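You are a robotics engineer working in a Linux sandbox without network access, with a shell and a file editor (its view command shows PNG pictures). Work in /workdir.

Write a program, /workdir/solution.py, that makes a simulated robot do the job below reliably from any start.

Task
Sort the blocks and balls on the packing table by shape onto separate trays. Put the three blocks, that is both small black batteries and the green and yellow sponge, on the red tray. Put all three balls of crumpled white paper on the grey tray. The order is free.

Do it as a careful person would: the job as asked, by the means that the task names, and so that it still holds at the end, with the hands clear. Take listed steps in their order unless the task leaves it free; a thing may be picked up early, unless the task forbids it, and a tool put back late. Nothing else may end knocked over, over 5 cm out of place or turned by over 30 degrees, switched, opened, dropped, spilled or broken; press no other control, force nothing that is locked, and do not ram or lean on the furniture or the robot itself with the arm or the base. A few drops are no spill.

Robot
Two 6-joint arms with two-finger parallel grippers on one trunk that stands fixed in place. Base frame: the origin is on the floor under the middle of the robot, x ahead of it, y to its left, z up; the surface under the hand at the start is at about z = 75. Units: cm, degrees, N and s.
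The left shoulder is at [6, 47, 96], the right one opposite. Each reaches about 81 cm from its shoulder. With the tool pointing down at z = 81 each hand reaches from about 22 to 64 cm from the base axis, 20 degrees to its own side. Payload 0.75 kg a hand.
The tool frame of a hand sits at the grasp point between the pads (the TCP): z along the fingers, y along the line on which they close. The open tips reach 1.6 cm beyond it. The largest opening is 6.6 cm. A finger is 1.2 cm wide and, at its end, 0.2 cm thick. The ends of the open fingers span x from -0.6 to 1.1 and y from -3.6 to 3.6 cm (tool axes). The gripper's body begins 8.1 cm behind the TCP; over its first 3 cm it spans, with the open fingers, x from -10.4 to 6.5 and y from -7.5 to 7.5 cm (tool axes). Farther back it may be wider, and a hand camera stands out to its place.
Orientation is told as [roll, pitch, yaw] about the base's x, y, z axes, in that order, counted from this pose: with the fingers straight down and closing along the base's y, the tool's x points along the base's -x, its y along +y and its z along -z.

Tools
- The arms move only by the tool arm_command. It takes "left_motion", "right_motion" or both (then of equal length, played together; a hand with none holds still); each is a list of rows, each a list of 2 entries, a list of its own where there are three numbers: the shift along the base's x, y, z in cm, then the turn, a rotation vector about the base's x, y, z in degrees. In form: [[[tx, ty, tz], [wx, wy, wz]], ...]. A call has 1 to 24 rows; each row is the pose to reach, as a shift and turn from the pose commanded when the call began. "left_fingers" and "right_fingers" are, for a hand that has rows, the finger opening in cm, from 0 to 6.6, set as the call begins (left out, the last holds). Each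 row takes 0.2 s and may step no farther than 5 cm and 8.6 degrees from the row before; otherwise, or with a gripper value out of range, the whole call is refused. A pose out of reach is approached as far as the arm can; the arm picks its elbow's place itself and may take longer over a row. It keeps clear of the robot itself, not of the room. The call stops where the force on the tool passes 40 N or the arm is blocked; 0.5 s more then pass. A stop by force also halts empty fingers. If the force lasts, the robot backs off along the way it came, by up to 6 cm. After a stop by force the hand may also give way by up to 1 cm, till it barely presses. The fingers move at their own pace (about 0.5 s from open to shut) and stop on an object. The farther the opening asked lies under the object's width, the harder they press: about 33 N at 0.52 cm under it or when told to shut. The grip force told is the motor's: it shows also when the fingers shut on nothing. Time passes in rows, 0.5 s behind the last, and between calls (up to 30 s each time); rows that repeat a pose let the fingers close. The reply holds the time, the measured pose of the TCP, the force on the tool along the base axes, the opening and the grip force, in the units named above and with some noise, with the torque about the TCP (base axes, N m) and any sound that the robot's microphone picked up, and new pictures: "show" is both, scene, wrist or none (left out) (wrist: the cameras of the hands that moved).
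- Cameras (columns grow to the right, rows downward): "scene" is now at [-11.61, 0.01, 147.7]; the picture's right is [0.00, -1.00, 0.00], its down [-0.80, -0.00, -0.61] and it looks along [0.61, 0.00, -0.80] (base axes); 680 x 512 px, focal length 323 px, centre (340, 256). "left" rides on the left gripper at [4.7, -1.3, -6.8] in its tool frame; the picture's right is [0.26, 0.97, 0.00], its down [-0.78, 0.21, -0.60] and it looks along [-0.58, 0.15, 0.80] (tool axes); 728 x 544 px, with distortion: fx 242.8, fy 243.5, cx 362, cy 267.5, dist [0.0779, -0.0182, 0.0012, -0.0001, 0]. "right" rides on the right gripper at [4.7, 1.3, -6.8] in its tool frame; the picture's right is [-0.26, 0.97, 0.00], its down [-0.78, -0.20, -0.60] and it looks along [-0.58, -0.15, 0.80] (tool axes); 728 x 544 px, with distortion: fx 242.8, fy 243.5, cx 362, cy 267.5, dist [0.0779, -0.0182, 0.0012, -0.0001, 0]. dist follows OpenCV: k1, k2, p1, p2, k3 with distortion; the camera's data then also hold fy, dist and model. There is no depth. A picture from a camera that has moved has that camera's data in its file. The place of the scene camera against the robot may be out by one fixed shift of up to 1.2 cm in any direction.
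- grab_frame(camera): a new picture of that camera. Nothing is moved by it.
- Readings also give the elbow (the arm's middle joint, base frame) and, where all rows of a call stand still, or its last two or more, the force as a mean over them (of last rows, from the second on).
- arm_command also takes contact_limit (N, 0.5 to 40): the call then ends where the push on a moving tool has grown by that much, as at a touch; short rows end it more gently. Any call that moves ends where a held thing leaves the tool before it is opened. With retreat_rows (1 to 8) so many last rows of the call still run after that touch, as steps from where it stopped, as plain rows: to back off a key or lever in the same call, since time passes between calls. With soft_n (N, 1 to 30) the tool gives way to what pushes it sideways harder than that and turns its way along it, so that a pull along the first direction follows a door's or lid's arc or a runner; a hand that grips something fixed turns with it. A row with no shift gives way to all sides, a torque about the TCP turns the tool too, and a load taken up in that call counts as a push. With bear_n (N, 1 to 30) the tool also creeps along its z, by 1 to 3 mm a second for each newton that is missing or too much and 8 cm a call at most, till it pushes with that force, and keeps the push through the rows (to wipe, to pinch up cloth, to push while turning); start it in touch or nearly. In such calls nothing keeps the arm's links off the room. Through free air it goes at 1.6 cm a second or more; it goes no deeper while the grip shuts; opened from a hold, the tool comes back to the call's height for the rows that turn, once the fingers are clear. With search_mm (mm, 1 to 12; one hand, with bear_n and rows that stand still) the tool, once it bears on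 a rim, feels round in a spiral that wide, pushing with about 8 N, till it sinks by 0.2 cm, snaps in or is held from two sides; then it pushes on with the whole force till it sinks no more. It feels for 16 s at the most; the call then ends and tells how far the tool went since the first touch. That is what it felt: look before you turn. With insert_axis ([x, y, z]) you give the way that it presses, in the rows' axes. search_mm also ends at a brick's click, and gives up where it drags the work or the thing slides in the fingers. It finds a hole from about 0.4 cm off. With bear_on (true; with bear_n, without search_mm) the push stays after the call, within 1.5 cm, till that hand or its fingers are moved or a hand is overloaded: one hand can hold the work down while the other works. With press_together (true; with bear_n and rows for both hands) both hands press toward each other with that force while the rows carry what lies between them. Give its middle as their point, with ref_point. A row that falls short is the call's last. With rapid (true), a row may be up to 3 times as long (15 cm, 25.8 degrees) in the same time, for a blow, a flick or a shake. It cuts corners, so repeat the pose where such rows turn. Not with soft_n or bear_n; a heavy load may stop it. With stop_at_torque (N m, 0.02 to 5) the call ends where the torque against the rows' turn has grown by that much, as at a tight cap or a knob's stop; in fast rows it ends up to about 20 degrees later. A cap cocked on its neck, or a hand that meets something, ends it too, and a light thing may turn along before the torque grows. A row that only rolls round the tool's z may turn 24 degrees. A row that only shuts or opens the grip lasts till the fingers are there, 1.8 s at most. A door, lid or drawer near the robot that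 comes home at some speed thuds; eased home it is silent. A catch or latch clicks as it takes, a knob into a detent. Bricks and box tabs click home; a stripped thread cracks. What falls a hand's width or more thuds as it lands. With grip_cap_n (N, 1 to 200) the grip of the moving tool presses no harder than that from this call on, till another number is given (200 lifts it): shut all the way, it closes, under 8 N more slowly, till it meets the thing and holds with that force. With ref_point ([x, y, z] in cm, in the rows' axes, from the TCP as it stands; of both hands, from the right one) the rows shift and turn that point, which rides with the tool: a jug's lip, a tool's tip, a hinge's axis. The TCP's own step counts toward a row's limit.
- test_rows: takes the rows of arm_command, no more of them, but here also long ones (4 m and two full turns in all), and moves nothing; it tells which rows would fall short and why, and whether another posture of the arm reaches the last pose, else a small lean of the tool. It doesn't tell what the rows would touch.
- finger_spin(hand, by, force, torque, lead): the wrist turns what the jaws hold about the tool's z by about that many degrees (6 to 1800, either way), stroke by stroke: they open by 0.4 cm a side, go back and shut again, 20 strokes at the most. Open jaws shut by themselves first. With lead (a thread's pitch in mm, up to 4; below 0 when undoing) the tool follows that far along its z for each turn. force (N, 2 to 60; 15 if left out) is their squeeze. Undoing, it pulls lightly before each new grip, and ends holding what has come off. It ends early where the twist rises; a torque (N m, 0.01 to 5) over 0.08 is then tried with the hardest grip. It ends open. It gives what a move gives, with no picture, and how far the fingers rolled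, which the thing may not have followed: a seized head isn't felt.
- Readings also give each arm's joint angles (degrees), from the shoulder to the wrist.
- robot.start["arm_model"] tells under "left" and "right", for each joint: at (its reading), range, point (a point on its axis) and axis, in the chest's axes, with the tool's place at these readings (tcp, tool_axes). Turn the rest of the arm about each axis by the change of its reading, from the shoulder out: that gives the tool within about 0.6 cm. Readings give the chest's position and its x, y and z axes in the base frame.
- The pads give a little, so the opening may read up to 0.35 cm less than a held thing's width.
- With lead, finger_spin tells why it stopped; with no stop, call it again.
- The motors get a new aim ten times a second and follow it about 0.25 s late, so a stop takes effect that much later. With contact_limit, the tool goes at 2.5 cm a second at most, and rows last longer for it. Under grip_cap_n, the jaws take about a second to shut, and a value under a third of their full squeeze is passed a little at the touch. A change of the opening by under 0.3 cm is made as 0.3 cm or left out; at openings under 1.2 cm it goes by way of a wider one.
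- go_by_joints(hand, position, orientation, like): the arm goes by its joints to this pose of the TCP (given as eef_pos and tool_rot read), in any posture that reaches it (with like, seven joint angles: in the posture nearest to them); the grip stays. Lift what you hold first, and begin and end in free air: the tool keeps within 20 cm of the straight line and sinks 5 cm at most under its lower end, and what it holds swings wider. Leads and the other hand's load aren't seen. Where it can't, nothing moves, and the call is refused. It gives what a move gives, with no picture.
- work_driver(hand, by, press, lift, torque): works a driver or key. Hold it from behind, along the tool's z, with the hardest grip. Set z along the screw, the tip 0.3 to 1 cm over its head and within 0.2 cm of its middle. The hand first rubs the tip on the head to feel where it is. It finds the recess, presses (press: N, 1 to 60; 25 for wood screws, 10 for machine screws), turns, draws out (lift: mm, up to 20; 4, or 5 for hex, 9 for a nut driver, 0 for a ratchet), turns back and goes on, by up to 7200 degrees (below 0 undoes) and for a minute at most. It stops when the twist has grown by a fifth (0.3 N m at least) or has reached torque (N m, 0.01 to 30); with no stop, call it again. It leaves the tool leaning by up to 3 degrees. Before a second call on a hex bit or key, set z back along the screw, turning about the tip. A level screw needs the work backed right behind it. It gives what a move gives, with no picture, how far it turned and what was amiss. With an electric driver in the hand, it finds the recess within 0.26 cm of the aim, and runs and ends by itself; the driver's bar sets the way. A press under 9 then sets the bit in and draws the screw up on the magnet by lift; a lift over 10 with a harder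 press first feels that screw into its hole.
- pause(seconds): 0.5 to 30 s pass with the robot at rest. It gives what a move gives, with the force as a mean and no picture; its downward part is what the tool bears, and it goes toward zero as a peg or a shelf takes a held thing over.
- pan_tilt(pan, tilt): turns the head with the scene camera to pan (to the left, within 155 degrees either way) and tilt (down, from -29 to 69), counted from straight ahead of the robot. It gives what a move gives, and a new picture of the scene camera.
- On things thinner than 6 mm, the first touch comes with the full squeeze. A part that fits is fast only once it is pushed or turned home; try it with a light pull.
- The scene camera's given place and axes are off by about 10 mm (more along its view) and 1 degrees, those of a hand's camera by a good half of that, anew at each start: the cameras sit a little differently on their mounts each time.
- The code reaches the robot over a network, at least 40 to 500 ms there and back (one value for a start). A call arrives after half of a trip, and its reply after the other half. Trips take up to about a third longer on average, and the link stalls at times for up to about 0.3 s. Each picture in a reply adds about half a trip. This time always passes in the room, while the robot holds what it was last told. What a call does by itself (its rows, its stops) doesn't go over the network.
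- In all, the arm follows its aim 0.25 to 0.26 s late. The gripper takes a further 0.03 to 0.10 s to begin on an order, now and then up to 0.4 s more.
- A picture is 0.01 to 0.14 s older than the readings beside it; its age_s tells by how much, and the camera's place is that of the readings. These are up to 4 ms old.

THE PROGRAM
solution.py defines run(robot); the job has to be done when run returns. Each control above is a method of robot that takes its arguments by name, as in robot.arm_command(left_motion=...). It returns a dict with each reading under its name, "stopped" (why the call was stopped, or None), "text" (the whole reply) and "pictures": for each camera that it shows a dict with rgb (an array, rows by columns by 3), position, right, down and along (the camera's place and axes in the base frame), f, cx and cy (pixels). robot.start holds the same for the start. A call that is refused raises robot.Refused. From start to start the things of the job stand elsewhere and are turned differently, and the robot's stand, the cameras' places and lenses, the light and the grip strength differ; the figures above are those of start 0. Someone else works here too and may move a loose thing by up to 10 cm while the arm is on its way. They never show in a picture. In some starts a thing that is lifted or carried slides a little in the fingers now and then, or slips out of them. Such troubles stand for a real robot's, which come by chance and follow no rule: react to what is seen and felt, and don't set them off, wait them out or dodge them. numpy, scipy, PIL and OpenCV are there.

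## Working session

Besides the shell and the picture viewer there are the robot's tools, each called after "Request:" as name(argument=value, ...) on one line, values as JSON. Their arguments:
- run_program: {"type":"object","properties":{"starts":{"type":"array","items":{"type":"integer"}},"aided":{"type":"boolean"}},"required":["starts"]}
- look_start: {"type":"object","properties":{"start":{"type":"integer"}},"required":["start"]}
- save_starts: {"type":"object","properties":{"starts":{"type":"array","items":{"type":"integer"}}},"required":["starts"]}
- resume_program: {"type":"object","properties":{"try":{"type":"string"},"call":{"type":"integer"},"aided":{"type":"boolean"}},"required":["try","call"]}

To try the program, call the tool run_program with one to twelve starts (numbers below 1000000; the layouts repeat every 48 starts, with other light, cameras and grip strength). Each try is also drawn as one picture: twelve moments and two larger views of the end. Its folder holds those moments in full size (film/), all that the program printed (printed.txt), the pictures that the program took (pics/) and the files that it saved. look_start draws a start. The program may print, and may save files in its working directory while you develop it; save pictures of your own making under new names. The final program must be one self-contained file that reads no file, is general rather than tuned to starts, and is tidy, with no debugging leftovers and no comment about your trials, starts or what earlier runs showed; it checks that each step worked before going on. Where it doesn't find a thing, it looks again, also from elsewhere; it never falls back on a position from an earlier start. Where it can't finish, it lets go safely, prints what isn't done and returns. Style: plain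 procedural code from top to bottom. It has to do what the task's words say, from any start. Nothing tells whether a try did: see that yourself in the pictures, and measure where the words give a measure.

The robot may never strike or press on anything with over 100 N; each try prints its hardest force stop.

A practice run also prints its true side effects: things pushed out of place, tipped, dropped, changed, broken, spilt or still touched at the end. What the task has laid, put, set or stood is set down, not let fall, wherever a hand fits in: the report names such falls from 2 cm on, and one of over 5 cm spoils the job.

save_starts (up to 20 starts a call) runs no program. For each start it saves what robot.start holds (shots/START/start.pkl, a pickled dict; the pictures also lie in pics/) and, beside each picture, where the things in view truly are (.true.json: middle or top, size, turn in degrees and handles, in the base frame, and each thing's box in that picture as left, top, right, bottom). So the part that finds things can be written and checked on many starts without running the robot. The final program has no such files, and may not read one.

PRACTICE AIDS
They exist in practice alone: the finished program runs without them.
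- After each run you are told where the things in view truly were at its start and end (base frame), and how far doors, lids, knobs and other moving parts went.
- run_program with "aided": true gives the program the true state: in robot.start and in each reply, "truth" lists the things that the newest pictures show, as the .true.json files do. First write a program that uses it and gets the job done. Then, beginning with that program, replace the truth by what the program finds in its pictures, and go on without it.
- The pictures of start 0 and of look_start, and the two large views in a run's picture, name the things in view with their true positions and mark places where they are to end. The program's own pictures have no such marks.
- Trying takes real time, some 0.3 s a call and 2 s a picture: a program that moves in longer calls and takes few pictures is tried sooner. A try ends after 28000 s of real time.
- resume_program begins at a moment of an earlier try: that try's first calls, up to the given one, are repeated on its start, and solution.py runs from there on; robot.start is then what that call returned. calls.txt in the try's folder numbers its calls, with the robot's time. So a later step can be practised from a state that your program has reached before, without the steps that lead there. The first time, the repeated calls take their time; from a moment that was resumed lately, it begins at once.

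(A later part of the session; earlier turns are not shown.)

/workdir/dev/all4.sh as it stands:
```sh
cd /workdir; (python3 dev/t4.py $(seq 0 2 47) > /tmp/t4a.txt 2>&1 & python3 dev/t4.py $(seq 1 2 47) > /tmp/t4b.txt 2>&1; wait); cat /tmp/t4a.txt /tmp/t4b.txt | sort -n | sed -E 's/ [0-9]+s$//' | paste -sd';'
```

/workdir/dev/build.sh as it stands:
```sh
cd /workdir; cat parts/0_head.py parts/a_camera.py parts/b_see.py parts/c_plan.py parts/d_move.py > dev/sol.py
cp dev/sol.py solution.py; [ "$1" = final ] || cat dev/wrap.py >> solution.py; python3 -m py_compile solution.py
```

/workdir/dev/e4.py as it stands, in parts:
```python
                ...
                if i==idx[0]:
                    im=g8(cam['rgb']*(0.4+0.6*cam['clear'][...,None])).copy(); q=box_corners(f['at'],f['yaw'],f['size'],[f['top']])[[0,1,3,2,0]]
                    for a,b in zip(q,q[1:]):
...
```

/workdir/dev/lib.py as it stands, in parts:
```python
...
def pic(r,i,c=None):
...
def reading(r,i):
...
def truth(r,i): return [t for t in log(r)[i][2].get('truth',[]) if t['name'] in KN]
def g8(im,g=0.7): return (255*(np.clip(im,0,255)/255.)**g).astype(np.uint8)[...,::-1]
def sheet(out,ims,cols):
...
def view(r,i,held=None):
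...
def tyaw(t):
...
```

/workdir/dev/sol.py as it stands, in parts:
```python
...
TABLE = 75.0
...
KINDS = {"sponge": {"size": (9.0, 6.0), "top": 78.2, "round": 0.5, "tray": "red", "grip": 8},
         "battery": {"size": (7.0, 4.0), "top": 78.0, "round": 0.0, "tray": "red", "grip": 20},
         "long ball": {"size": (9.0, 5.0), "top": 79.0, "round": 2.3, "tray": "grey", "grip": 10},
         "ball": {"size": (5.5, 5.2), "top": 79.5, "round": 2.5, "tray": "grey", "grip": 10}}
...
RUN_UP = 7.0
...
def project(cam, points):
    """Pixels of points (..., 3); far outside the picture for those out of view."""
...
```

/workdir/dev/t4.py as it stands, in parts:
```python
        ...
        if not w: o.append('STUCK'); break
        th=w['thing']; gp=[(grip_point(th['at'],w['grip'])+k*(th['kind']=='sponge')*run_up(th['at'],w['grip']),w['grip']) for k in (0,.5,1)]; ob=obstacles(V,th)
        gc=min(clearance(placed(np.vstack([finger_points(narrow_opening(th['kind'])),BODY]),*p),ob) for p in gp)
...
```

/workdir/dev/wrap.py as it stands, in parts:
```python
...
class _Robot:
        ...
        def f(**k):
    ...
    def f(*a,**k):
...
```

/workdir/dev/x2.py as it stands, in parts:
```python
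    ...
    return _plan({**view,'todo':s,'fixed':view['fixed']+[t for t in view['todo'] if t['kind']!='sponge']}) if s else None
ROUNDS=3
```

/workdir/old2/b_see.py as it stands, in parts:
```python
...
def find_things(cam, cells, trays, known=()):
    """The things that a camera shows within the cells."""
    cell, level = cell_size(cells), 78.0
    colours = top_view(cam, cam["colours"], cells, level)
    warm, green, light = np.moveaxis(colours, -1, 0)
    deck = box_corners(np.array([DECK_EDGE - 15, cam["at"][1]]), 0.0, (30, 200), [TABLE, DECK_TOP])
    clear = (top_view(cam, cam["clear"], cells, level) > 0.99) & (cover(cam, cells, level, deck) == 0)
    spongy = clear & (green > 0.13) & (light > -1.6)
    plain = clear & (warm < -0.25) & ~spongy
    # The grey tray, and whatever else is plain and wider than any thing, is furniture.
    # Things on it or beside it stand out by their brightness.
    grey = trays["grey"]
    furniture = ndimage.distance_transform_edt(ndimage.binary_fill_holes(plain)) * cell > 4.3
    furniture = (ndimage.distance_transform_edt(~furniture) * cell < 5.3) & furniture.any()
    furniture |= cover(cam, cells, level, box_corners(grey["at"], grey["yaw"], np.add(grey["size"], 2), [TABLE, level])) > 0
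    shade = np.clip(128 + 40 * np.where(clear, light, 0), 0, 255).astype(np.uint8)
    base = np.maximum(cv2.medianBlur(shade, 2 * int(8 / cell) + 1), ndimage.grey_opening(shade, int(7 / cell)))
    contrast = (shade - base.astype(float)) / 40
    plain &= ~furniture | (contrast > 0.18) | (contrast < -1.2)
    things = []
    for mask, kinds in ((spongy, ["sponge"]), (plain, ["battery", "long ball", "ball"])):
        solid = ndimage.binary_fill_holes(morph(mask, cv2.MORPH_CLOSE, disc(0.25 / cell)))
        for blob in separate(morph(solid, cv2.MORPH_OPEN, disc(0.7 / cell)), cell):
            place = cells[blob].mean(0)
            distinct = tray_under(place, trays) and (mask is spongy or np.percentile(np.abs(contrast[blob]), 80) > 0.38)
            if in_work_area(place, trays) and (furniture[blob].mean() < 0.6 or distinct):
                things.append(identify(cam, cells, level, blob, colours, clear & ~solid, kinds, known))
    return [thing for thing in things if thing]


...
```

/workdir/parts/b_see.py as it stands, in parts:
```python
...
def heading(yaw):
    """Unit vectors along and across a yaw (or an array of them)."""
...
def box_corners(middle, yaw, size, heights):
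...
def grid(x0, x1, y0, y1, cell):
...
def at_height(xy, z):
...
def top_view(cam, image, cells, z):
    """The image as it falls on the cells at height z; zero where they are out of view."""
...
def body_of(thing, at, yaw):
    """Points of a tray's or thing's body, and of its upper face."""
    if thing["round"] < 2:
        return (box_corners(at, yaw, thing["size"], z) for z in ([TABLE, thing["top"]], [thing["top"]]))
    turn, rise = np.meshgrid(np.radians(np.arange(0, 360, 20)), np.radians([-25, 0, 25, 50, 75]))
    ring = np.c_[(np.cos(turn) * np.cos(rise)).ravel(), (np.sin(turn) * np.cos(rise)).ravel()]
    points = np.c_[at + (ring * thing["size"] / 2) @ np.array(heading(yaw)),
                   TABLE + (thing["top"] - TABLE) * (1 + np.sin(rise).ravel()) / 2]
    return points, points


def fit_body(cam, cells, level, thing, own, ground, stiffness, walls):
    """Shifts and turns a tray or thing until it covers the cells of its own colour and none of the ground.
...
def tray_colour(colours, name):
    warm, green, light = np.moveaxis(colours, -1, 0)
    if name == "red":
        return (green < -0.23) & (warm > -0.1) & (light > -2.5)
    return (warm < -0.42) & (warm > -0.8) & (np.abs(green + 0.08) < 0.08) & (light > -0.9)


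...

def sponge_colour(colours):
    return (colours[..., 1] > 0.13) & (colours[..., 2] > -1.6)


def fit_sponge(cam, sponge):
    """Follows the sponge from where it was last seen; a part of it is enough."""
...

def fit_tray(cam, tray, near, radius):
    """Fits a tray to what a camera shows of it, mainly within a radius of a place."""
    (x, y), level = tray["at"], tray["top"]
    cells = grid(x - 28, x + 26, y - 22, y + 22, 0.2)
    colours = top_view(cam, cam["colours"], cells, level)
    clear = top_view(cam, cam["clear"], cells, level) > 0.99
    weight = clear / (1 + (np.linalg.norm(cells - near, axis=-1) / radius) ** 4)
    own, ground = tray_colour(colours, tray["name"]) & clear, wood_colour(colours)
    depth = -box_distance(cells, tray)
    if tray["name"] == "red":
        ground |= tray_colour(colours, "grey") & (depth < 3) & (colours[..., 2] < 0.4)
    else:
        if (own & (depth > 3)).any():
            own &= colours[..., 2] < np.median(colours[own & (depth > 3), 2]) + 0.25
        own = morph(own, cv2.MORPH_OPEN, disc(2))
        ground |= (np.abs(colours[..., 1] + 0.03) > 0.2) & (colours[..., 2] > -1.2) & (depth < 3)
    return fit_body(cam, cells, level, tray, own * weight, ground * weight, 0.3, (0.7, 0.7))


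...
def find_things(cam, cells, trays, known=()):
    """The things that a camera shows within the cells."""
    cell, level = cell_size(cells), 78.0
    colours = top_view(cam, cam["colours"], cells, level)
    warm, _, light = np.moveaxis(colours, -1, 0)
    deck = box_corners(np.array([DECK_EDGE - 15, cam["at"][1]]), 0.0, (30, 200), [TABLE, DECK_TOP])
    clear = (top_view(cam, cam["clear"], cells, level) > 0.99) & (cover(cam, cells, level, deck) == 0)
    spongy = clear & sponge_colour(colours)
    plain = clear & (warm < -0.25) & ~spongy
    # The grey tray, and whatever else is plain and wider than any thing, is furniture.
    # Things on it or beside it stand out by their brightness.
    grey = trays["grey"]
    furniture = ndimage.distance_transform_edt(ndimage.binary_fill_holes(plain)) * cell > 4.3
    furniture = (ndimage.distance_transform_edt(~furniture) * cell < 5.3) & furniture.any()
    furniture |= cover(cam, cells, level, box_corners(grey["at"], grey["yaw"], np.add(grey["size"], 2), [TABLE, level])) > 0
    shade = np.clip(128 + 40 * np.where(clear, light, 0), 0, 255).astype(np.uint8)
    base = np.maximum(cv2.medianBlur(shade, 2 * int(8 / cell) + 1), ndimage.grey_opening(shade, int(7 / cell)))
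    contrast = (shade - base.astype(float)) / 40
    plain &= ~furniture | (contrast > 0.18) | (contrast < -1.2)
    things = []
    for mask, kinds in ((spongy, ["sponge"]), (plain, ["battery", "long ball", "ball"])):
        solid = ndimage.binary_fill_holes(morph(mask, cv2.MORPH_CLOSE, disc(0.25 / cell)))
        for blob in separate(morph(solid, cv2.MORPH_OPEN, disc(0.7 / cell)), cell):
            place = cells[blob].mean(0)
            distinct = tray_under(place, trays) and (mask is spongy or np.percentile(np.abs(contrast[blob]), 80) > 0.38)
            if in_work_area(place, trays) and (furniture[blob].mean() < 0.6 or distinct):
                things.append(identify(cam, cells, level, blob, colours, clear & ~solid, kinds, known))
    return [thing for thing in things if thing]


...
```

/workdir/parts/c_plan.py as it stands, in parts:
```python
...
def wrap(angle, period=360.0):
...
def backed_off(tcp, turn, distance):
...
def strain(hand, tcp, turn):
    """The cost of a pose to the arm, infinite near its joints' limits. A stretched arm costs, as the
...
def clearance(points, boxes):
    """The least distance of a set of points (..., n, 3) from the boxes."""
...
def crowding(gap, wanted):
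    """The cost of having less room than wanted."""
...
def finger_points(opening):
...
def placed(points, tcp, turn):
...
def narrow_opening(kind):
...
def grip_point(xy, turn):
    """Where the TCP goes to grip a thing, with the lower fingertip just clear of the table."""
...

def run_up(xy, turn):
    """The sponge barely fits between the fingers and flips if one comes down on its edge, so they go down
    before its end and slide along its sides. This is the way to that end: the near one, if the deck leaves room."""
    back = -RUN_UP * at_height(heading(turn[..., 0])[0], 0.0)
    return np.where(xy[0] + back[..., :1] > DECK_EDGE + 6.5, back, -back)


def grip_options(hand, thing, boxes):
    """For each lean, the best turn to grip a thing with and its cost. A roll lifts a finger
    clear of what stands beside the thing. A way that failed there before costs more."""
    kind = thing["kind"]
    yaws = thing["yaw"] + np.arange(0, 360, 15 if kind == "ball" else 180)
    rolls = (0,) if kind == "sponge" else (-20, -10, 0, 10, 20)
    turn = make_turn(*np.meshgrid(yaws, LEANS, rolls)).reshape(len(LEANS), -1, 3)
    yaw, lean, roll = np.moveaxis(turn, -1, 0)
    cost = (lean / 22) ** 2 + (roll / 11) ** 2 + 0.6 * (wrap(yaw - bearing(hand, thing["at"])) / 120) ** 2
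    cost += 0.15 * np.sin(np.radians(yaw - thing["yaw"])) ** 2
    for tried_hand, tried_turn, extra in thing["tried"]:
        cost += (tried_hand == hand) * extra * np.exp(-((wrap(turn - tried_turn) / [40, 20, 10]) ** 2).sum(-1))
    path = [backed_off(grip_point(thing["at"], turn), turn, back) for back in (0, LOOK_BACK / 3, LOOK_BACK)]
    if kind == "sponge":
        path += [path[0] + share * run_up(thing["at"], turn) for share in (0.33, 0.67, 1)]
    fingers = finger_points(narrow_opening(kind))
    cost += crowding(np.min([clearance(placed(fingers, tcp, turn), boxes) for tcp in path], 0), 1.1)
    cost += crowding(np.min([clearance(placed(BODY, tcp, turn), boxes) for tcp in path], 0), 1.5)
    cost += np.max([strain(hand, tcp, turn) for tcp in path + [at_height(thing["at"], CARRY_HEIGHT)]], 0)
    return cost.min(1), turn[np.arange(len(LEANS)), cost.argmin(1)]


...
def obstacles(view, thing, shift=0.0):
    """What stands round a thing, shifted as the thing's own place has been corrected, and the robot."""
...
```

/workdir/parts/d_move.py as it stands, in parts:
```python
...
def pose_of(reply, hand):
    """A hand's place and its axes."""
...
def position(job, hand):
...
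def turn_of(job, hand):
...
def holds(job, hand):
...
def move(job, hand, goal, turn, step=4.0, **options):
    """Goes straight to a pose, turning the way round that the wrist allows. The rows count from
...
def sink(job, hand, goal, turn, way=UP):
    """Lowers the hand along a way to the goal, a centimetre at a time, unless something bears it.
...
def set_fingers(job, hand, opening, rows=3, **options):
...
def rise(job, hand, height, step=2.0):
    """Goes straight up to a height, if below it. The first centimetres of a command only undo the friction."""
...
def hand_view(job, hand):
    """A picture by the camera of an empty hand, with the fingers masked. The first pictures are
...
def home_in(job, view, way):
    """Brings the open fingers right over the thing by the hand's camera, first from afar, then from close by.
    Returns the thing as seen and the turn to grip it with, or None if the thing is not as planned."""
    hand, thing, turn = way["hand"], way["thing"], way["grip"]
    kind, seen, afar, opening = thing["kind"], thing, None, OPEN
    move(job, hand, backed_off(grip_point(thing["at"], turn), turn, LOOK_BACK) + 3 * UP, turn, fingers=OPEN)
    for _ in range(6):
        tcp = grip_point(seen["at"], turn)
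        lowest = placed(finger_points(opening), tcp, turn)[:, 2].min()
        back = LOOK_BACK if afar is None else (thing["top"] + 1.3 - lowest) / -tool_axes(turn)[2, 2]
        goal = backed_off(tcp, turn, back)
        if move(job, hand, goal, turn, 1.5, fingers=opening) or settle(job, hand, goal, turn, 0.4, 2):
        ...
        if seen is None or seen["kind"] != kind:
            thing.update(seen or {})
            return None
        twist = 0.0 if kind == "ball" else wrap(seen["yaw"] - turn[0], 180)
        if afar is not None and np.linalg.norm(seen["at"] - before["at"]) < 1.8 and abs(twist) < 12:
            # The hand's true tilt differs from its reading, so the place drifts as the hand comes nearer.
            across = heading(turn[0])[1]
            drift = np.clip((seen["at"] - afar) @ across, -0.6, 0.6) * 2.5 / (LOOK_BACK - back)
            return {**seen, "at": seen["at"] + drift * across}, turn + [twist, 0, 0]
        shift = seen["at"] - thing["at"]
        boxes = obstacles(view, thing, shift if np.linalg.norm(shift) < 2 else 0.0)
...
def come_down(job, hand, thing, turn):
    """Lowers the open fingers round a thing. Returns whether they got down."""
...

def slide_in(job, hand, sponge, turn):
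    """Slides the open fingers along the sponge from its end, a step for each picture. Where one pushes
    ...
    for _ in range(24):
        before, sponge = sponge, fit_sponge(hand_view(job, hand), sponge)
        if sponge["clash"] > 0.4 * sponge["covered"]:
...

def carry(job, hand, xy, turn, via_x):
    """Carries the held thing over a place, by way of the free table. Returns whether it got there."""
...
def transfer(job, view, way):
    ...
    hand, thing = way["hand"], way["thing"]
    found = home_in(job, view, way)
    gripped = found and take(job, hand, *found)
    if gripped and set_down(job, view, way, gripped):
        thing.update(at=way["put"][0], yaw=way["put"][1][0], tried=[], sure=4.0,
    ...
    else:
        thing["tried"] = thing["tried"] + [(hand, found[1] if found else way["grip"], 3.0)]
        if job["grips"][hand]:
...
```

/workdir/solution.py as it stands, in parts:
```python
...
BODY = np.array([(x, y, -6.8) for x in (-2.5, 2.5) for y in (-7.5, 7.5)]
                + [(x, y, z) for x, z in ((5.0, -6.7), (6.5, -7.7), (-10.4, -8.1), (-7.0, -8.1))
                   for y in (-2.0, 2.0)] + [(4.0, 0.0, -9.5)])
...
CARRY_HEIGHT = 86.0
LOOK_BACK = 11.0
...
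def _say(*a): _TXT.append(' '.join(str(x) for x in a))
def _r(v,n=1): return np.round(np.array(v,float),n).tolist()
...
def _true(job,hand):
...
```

View /tmp/a.png

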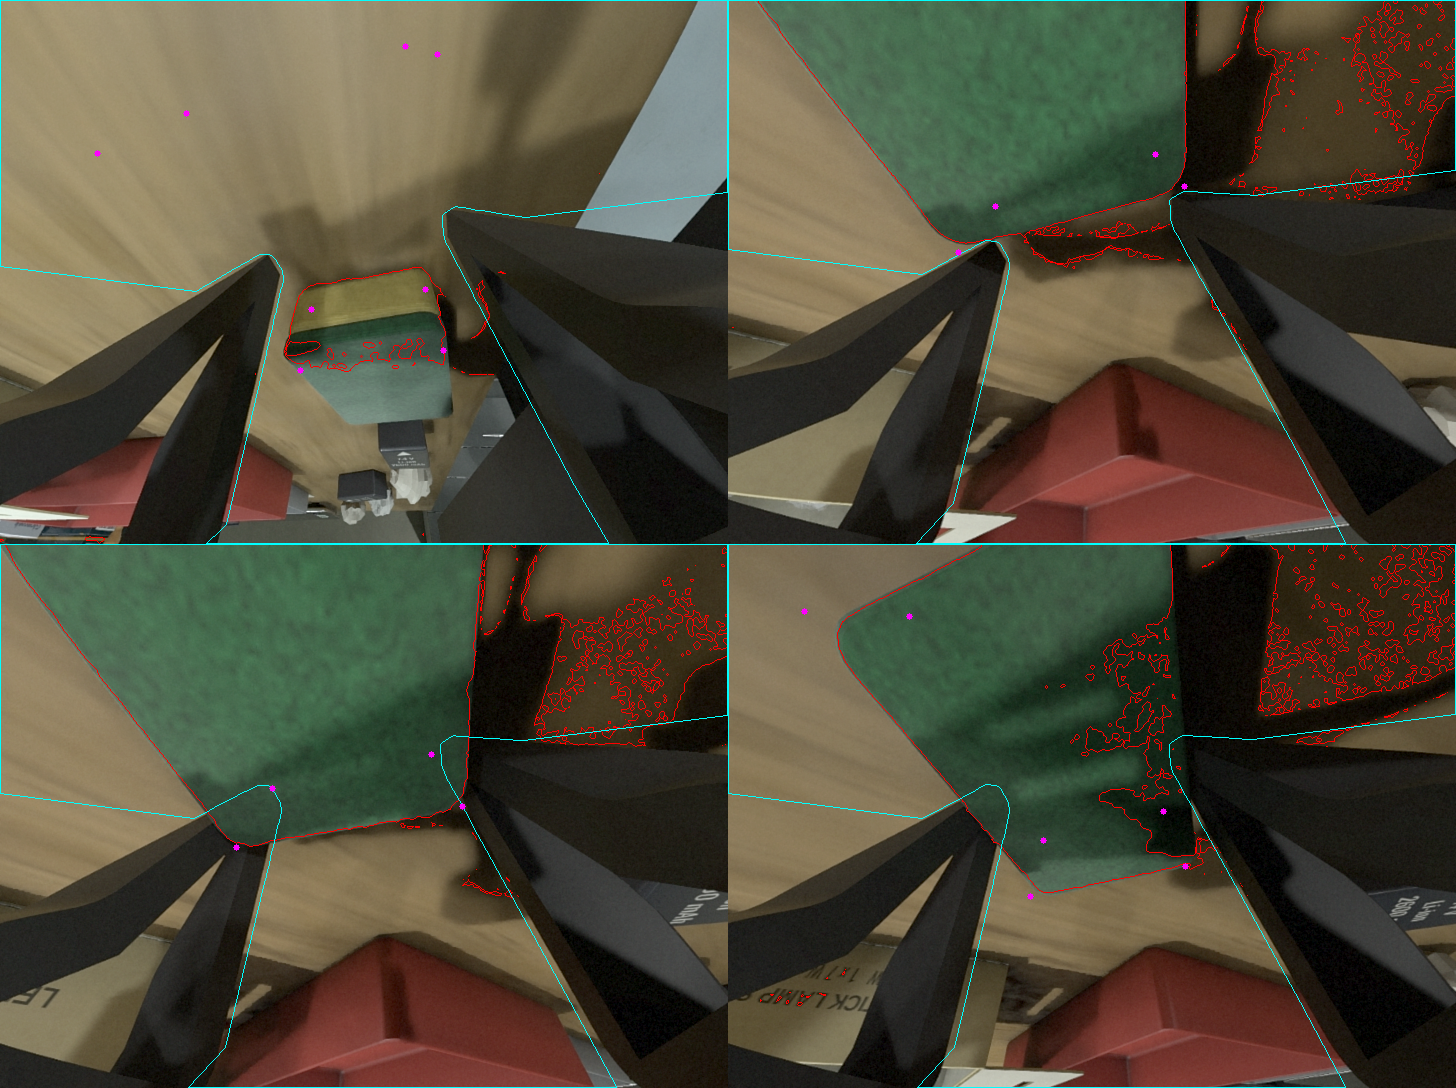

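```bash
cd /workdir && python3 - <<'E'
def sub(f,a,b):
    s=open(f).read(); assert s.count(a)==1,(f,a,s.count(a)); open(f,'w').write(s.replace(a,b))
B='parts/b_see.py'
s=open(B).read()
i=s.index('def sponge_colour'); j=s.index('def fit_tray(')
s=s[:i]+'''def fit_sponge(cam, sponge, near):
    """Follows the sponge from where it was last seen, mainly by its part near a place.
    Green against red tells its top from the wood, in gloss and shadow too."""
    (x, y), level = sponge["at"], sponge["top"]
    cells = grid(x - 9, x + 9, y - 9, y + 9, 0.06)
    warm, green, light = np.moveaxis(top_view(cam, cam["colours"], cells, level), -1, 0)
    clear = (top_view(cam, cam["clear"], cells, level) > 0.99) & (light > -2.8)
    weight = clear / (1 + (np.linalg.norm(cells - near, axis=-1) / 6) ** 4)
    own = green - warm / 2 > 0.26
    return fit_body(cam, cells, level, sponge, own * weight, ~own * weight, 0.02, (1, 0))


'''+s[j:]
open(B,'w').write(s)
sub(B,'''    spongy = clear & sponge_colour(colours)
''','''    spongy = clear & (green > 0.13) & (light > -1.6)
''')
sub(B,'''    warm, _, light = np.moveaxis(colours, -1, 0)
    deck =''','''    warm, green, light = np.moveaxis(colours, -1, 0)
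    deck =''')
sub('parts/d_move.py','fit_sponge(hand_view(job, hand), sponge)','fit_sponge(hand_view(job, hand), sponge, position(job, hand)[:2])')
E
cat > dev/v5.py <<'E'
exec(open('/workdir/dev/lib.py').read())
ims=[]
for a in sys.argv[2:]:
    r,i=a.split(':'); i=int(i); cam=view(r,i); t=[t for t in truth(r,i) if t['name']=='sponge'][0]; h=pic(r,i)[0]; tcp,ax=pose_of(reading(r,i),h)
    sp=dict(kind='sponge',at=np.array(t['centre'][:2]),yaw=tyaw(t),**KINDS['sponge']); f=fit_sponge(cam,sp,tcp[:2])
    im=g8(cam['rgb']).copy(); w,g,l=np.moveaxis(cam['colours'],-1,0); own=(g-w/2>0.26)&(l>-2.8)
    for m,c in ((own,(0,0,255)),(cam['clear'],(255,255,0))): cv2.drawContours(im,cv2.findContours(m.astype(np.uint8),cv2.RETR_LIST,cv2.CHAIN_APPROX_NONE)[0],-1,c,1)
    P=box_corners(f['at'],f['yaw'],f['size'],[78.2])[[0,1,3,2,0]]
    for p,q in zip(P,P[1:]):
        for u in project(cam,np.linspace(p,q,40)): cv2.circle(im,tuple(int(v) for v in u),1,(255,0,255),-1)
    yaw=turn_of({'reply':reading(r,i)},h)[0]; fy=yaw+wrap(f['yaw']-yaw,180)
    print(a,np.array(heading(yaw))@(f['at']-sp['at']),round(wrap(f['yaw']-sp['yaw'],180),1),'rel',np.array(heading(fy))@(f['at']-tcp[:2]),round(f['covered'],1),round(f['clash'],1)); ims.append(cv2.resize(im,None,fx=.7,fy=.7,interpolation=cv2.INTER_AREA))
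sheet('/tmp/a.png',ims,int(sys.argv[1]))
E
grep -B1 "TAKE None" runs/016_start[45]/trace.txt | grep grab | cut -c1-45; python3 dev/v5.py 3 016_start2:29 016_start12:27 016_start12:29 016_start12:35 016_start12:37 016_start12:41
```

```text
runs/016_start4/trace.txt-  #29 grab_frame {'
runs/016_start4/trace.txt-  #45 grab_frame {'
runs/016_start4/trace.txt-  #62 grab_frame {'
runs/016_start5/trace.txt-  #29 grab_frame {'
runs/016_start5/trace.txt-  #43 grab_frame {'
runs/016_start5/trace.txt-  #59 grab_frame {'
016_start2:29 [ 0.33 -0.31] 6.9 rel [ 7.   -1.84] 28.0 2.7
016_start12:27 [ 0.06 -0.45] 3.1 rel [-6.43  0.13] 17.0 2.4
016_start12:29 [-0.06 -0.31] 2.1 rel [-5.   -0.03] 22.3 2.3
016_start12:35 [ 0.06 -0.37] 1.9 rel [-5.53  0.14] 21.7 2.5
016_start12:37 [-0.14 -0.35] 2.5 rel [-4.44  0.11] 25.9 2.5
016_start12:41 [-0.31 -0.26] 0.1 rel [-1.38  0.11] 42.0 3.8
```

View /tmp/a.png

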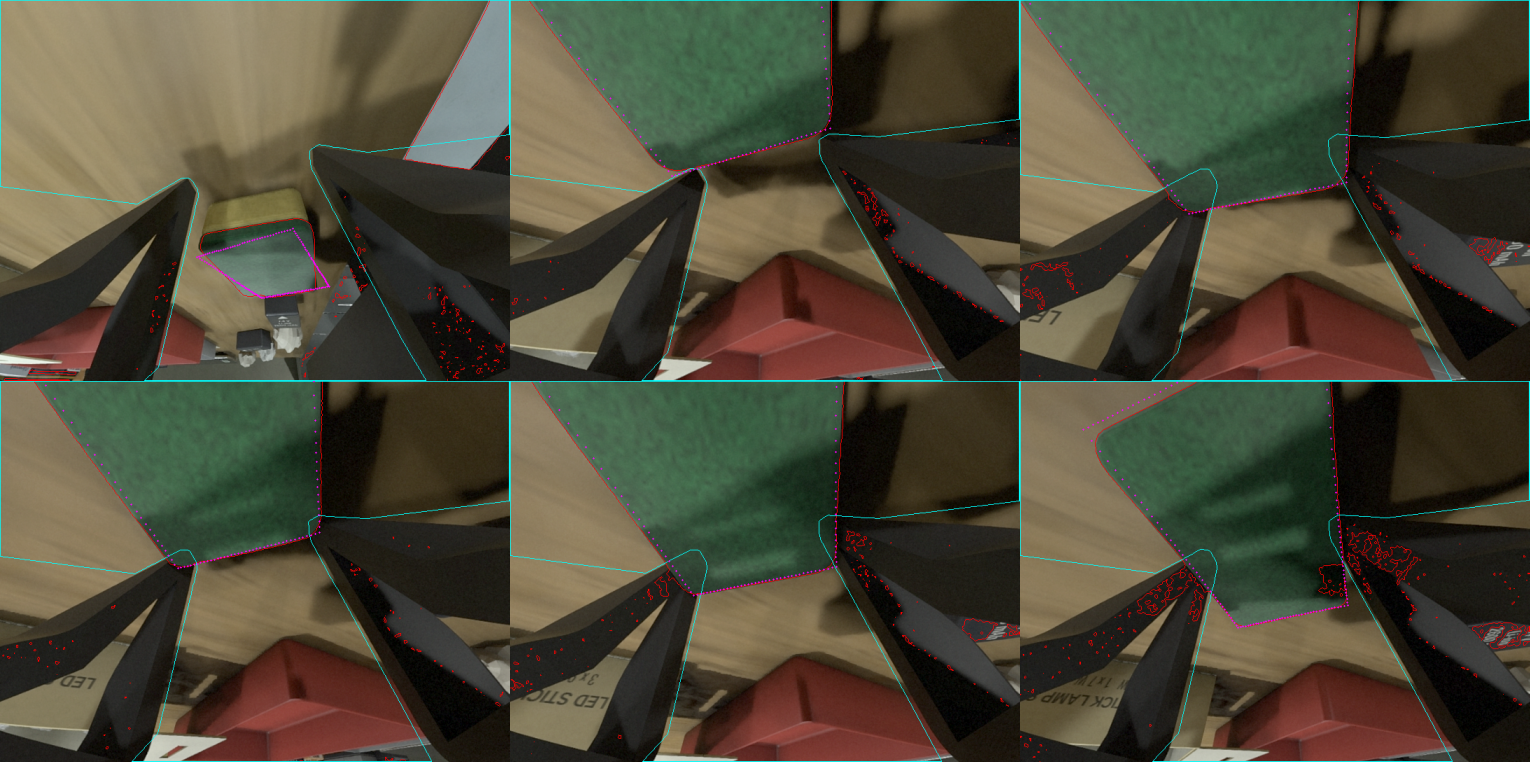

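```bash
cd /workdir && python3 - <<'E'
C='parts/c_plan.py'
s=open(C).read()
i=s.index('def run_up'); j=s.index('def grip_options')
s=s[:i]+'''def run_up(xy, turn):
    return RUN_UP * at_height(heading(turn[..., 0])[0], 0.0)


'''+s[j:]
open(C,'w').write(s)
E
sed -i 's/o.append(f"{th\[.kind.\]\[:3\]}{w\[.hand.\]\[0\].upper()}{.\*. if w\[.via.\] else ..} {w\[.grip.\]\[1\]:.0f}/o.append(f"{th['"'"'kind'"'"'][:3]}{w['"'"'hand'"'"'][0].upper()}{'"'"'*'"'"' if w['"'"'via'"'"'] else '"'"''"'"'} {wrap(w['"'"'grip'"'"'][0]-bearing(w['"'"'hand'"'"'],th['"'"'at'"'"'])):.0f},{w['"'"'grip'"'"'][1]:.0f}/' dev/t4.py; grep -n "o.append(f" dev/t4.py; SP=1 sh dev/all4.sh
```

```text
25:        if (w['cost']>4 or w['via'] or gc<0.8) and (th['kind']=='sponge' or not SP): o.append(f"{th['kind'][:3]}{w['hand'][0].upper()}{'*' if w['via'] else ''} {wrap(w['grip'][0]-bearing(w['hand'],th['at'])):.0f},{w['grip'][1]:.0f},{w['grip'][2]:.0f}>{w['put'][1][1]:.0f} c{w['cost']:.0f} f{gc:.1f} g{g:.1f}")
0 spoR -62,26,0>32 c7 f3.5 g2.3;2 spoR 61,26,0>28 c6 f0.9 g2.1;3 STUCK;4 spoR -77,26,0>32 c7 f4.6 g2.3;5 spoR -51,26,0>32 c7 f7.9 g1.9;6 spoR 83,24,0>28 c4 f1.2 g2.1;8 spoR -10,10,0>16 c21 f-0.4 g2.1;9 spoR 52,0,0>2 c2 f0.8 g2.5;10 STUCK;11 spoR 18,12,0>14 c7 f0.2 g2.3;13 spoR 71,22,0>28 c4 f1.3 g2.1;14 STUCK;15 spoR 83,28,0>34 c11 f7.4 g1.8;20 spoR 50,22,0>28 c4 f4.2 g2.1;21 spoR -16,14,0>28 c5 f3.2 g2.1;25 spoR 75,26,0>32 c7 f2.0 g2.3;26 spoR -43,22,0>28 c4 f2.4 g2.1;30 spoR 15,20,0>30 c18 f-0.0 g1.7;31 spoR 57,22,0>28 c4 f4.3 g2.1;34 STUCK;36 STUCK;38 spoR 114,26,0>30 c9 f1.2 g1.3;44 spoR 81,24,0>30 c5 f7.0 g2.1;45 spoR -36,24,0>32 c5 f5.0 g2.3;46 spoR -68,20,0>28 c4 f1.3 g2.1;47 spoR* -147,0,0>0 c1 f1.7 g10.8 | spoR 0,24,0>30 c5 f5.4 g2.1
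```

```bash
cd /workdir && python3 - <<'E'
def sub(f,a,b):
    s=open(f).read(); assert s.count(a)==1,(f,a,s.count(a)); open(f,'w').write(s.replace(a,b))
B='parts/b_see.py'
sub(B,'''    return fit_body(cam, cells, level, sponge, own * weight, ~own * weight, 0.02, (1, 0))
''','''    fits = [fit_body(cam, cells, level, {**sponge, "top": top, "bottom": top - 0.8}, own * weight, ~own * weight, 0.02, (1, 1))
            for top in level + np.arange(-1.2, 1.21, 0.3)]
    return min(fits, key=lambda fit: fit["clash"])
''')
sub(B,'([TABLE, thing["top"]], [thing["top"]])','([thing.get("bottom", TABLE), thing["top"]], [thing["top"]])')
sub('dev/v5.py',"f['size'],[78.2]","f['size'],[f['top']]")
sub('dev/v5.py',"round(f['covered'],1)","round(f['top'],1),round(f['covered'],1)")
E
time python3 dev/v5.py 3 016_start2:23 016_start2:29 016_start4:29 016_start4:45 016_start4:62 016_start5:29 016_start5:43 016_start5:59 016_start12:27;  cp /tmp/a.png /tmp/b.png; python3 dev/v5.py 3 016_start12:21 016_start12:29 016_start12:35 016_start12:37 016_start12:41 016_start4:23 016_start5:23
```

```text
016_start2:23 [-0.12  0.17] -4.8 rel [0.03 0.13] 78.5 50.8 8.8
016_start2:29 [ 0.1  -0.53] -6.2 rel [ 7.01 -0.44] 78.2 27.0 3.9
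016_start4:29 [0.61 0.12] 1.7 rel [8.49 0.03] 77.9 23.9 3.6
016_start4:45 [-0.25  0.34] 2.3 rel [7.91 0.37] 78.2 25.8 3.7
016_start4:62 [-0.07  0.38] 1.9 rel [7.13 0.33] 78.2 23.9 3.2
016_start5:29 [ 0.51 -0.43] -1.0 rel [ 8.3  -0.26] 77.9 22.4 3.2
016_start5:43 [ 0.01 -0.09] -0.3 rel [ 6.39 -0.22] 78.5 28.9 3.3
016_start5:59 [ 0.55 -0.46] -0.9 rel [ 8.34 -0.19] 77.9 22.7 3.2
016_start12:27 [-0.08 -0.31] 2.4 rel [-6.57  0.21] 78.5 17.3 2.3
016_start12:21 [-0.53 -0.17] -0.3 rel [0.08 0.15] 78.5 49.2 5.5
016_start12:29 [-0.3  -0.17] 1.7 rel [-5.24  0.06] 78.5 22.7 2.1
016_start12:35 [-0.28 -0.08] 0.7 rel [-5.87  0.3 ] 78.8 22.6 2.2
016_start12:37 [-0.4  -0.22] 2.2 rel [-4.7   0.22] 78.5 26.4 2.3
016_start12:41 [-0.31 -0.26] 0.1 rel [-1.38  0.11] 78.2 42.0 3.8
016_start4:23 [-0.15 -0.12] 1.6 rel [ 2.3  -0.03] 78.2 44.7 5.4
016_start5:23 [-0.11 -0.24] -0.8 rel [ 1.83 -0.08] 78.2 45.8 5.5
real	0m23.456s
user	0m28.584s
sys	0m0.200s
```

View /tmp/b.png

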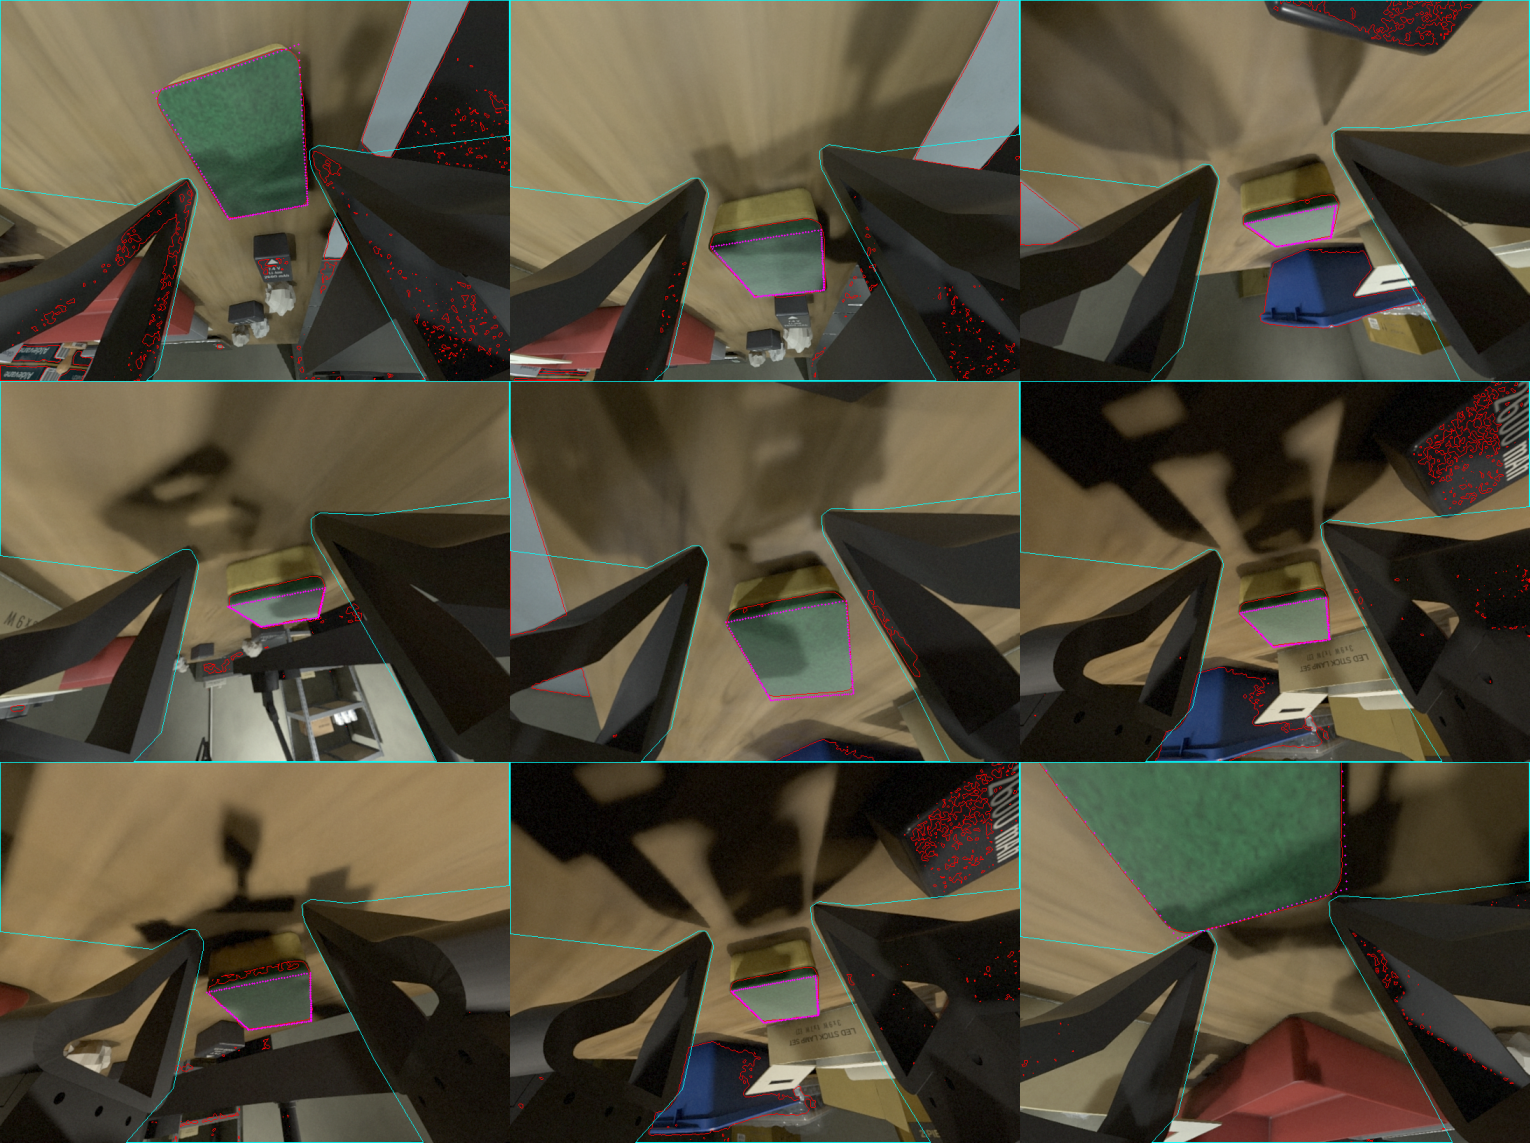

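```bash
cd /workdir && python3 - <<'E'
def sub(f,a,b):
    s=open(f).read(); assert s.count(a)==1,(f,a,s.count(a)); open(f,'w').write(s.replace(a,b))
B='parts/b_see.py'
sub(B,'''    fits = [fit_body(cam, cells, level, {**sponge, "top": top, "bottom": top - 0.8}, own * weight, ~own * weight, 0.02, (1, 1))
            for top in level + np.arange(-1.2, 1.21, 0.3)]
    return min(fits, key=lambda fit: fit["clash"])
''','''    return fit_body(cam, cells, level, {**sponge, "bottom": level - 0.8}, own * weight, ~own * weight, 0.02, (1, 1))
''')
E
time python3 dev/v5.py 3 016_start2:23 016_start2:29 016_start4:29 016_start4:45 016_start4:62 016_start5:29 016_start5:43 016_start5:59 016_start12:27 016_start12:21 016_start12:29 016_start12:35 016_start12:37 016_start12:41 016_start4:23 016_start5:23
```

```text
016_start2:23 [0.08 0.09] -5.2 rel [0.24 0.06] 78.2 49.0 9.4
016_start2:29 [ 0.1  -0.53] -6.2 rel [ 7.01 -0.44] 78.2 27.0 3.9
016_start4:29 [-0.01  0.22] 2.3 rel [7.87 0.06] 78.2 24.7 3.8
016_start4:45 [-0.25  0.34] 2.3 rel [7.91 0.37] 78.2 25.8 3.7
016_start4:62 [-0.07  0.38] 1.9 rel [7.13 0.33] 78.2 23.9 3.2
016_start5:29 [ 0.05 -0.33] -0.7 rel [ 7.84 -0.19] 78.2 22.9 3.4
016_start5:43 [ 0.5  -0.19] -0.3 rel [ 6.88 -0.32] 78.2 27.9 3.4
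016_start5:59 [ 0.06 -0.35] -0.3 rel [ 7.86 -0.15] 78.2 23.2 3.4
016_start12:27 [ 0.06 -0.45] 3.1 rel [-6.43  0.13] 78.2 17.0 2.4
016_start12:21 [-0.39 -0.23] -0.3 rel [0.22 0.1 ] 78.2 47.9 5.6
016_start12:29 [-0.06 -0.31] 2.1 rel [-5.   -0.03] 78.2 22.3 2.3
016_start12:35 [ 0.06 -0.37] 1.9 rel [-5.53  0.14] 78.2 21.7 2.5
016_start12:37 [-0.14 -0.35] 2.5 rel [-4.44  0.11] 78.2 25.9 2.5
016_start12:41 [-0.31 -0.26] 0.1 rel [-1.38  0.11] 78.2 42.0 3.8
016_start4:23 [-0.15 -0.12] 1.6 rel [ 2.3  -0.03] 78.2 44.7 5.4
016_start5:23 [-0.11 -0.24] -0.8 rel [ 1.83 -0.08] 78.2 45.8 5.5
real	0m22.594s
user	0m25.041s
sys	0m0.259s
```

```bash
cd /workdir && python3 - <<'E'
def sub(f,a,b):
    s=open(f).read(); assert s.count(a)==1,(f,a,s.count(a)); open(f,'w').write(s.replace(a,b))
C='parts/c_plan.py'; D='parts/d_move.py'
s=open(C).read()
i=s.index('def run_up'); j=s.index('def grip_options')
s=s[:i]+'''def path_cost(hand, kind, path, turn, boxes):
    """The cost of passing through some places with the fingers open for a thing."""
    fingers, body = (np.min([clearance(placed(points, tcp, turn), boxes) for tcp in path], 0)
                     for points in (finger_points(narrow_opening(kind)), BODY))
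    return crowding(fingers, 1.1) + crowding(body, 1.5) + np.max([strain(hand, tcp, turn) for tcp in path], 0)


def slide_costs(hand, xy, turn, boxes):
    """The sponge barely fits between the fingers and flips if one comes down on its edge, so they go down
    at its end and slide along its sides. The costs of sliding backward, with the better view, and forward."""
    tcp, along = grip_point(xy, turn), at_height(heading(turn[..., 0])[0], 0.0)
    return [extra + path_cost(hand, "sponge", [tcp - way * share * RUN_UP * along for share in (0.4, 0.7, 1)], turn, boxes)
            for way, extra in ((-1, 0.0), (1, 0.5))]


'''+s[j:]
i=s.index('    path = [backed_off(grip_point'); j=s.index('    return cost.min(1), turn[np.arange')
s=s[:i]+'''    path = [backed_off(grip_point(thing["at"], turn), turn, back) for back in (0, LOOK_BACK / 3, LOOK_BACK)]
    cost += path_cost(hand, kind, path + [at_height(thing["at"], CARRY_HEIGHT)], turn, boxes)
    if kind == "sponge":
        cost += np.min(slide_costs(hand, thing["at"], turn, boxes), 0)
'''+s[j:]
open(C,'w').write(s)
s=open(D).read()
i=s.index('def slide_in('); j=s.index('def carry(')
s=s[:i]+'''def slide_in(job, hand, sponge, turn, boxes):
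    """Slides the open fingers along the sponge from its end, a step for each picture. If one bumps the
    sponge round, they back off and aim a little to that side. Returns whether they got to its middle."""
    way = (-1, 1)[np.argmin(slide_costs(hand, sponge["at"], turn, boxes))]
    entry = grip_point(sponge["at"], turn) - way * RUN_UP * at_height(heading(turn[0])[0], 0.0)
    if move(job, hand, at_height(entry[:2], position(job, hand)[2]), turn, 1.5) or sink(job, hand, entry, turn) > 0.9:
        return False
    aim, going = 0.0, False
    for _ in range(24):
        before, sponge = sponge, fit_sponge(hand_view(job, hand), sponge, position(job, hand)[:2])
        turn = turn + [wrap(sponge["yaw"] - turn[0], 180), 0, 0]
        inward, left = (way * at_height(axis, 0.0) for axis in heading(turn[0]))
        bumped = going and abs(sponge["yaw"] - before["yaw"]) > 3
        aim += 0.12 * bumped * np.sign(before["yaw"] - sponge["yaw"])
        middle = grip_point(sponge["at"], turn) + aim * left
        ahead, aside = np.array([inward, left]) @ (middle - position(job, hand))
        _say("SLIDE", way, _r([ahead, aside, wrap(turn[0] - turn_of(job, hand)[0]), aim], 2), _r([sponge["covered"], sponge["clash"]]), _true(job, hand))
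        if sponge["clash"] > 0.4 * sponge["covered"] or ahead < 0.8:
            return ahead < 0.8
        lined_up = abs(aside) < (0.15 if ahead > 5.3 else 0.3) and abs(wrap(turn[0] - turn_of(job, hand)[0])) < 3
        going = ahead < 3.7 or lined_up and not bumped
        short = max(ahead - (2.0 if ahead < 3.7 else 1.2), 0) if going else RUN_UP - 0.8
        if move(job, hand, middle - short * inward, turn, 0.6):
            break
    return False


def take(job, view, way):
    """Gets the fingers round the thing, grips and lifts it. Returns the pose it was gripped in, or None."""
    hand, found = way["hand"], home_in(job, view, way)
    if not found:
        return None
    seen, way["grip"], boxes = found
    if not (slide_in(job, hand, *found) if seen["kind"] == "sponge" else come_down(job, hand, seen, way["grip"])):
        return None
    set_fingers(job, hand, 0.0, 6, grip_cap_n=seen["grip"])
    gripped = position(job, hand), turn_of(job, hand)
    if holds(job, hand):
        rise(job, hand, CARRY_HEIGHT, 1.5)
    return gripped if holds(job, hand) else None


'''+s[j:]
open(D,'w').write(s)
sub(D,'''    found = home_in(job, view, way)
    gripped = found and take(job, hand, *found)
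''','''    gripped = take(job, view, way)
''')
sub(D,'''found[1] if found else way["grip"]''','''way["grip"]''')
sub(D,'''turn + [twist, 0, 0]
''','''turn + [twist, 0, 0], boxes
''')
sub(D,'''    Returns the thing as seen and the turn to grip it with, or None if the thing is not as planned."""''','''    Returns the thing as seen, the turn to grip it with and what stands round it, or None if it is not as planned."""''')
sub('dev/t4.py','''gp=[(grip_point(th['at'],w['grip'])+k*(th['kind']=='sponge')*run_up(th['at'],w['grip']),w['grip']) for k in (0,.5,1)]''','''dr=(-1,1)[np.argmin(slide_costs(w['hand'],th['at'],w['grip'],obstacles(V,th)))]; gp=[(grip_point(th['at'],w['grip'])-dr*k*(th['kind']=='sponge')*RUN_UP*at_height(heading(w['grip'][0])[0],0.),w['grip']) for k in (0,.5,1)]''')
E
sh dev/build.sh; cat dev/x2.py >> solution.py; sed -i 's/^ROUNDS=3/ROUNDS=2/' solution.py dev/x2.py; cat >> dev/x2.py <<'E'
E
tail -8 solution.py
```

```text
    except Exception: _say(_tb.format_exc()); print(_tb.format_exc()[-600:])
    _pickle.dump(_LOG,open('log.pkl','wb')); open('trace.txt','w').write('\n'.join(_TXT)+'\n')

_plan=plan
def plan(view):
    s=[t for t in view['todo'] if t['kind']=='sponge']
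    return _plan({**view,'todo':s,'fixed':view['fixed']+[t for t in view['todo'] if t['kind']!='sponge']}) if s else None
ROUNDS=2
```

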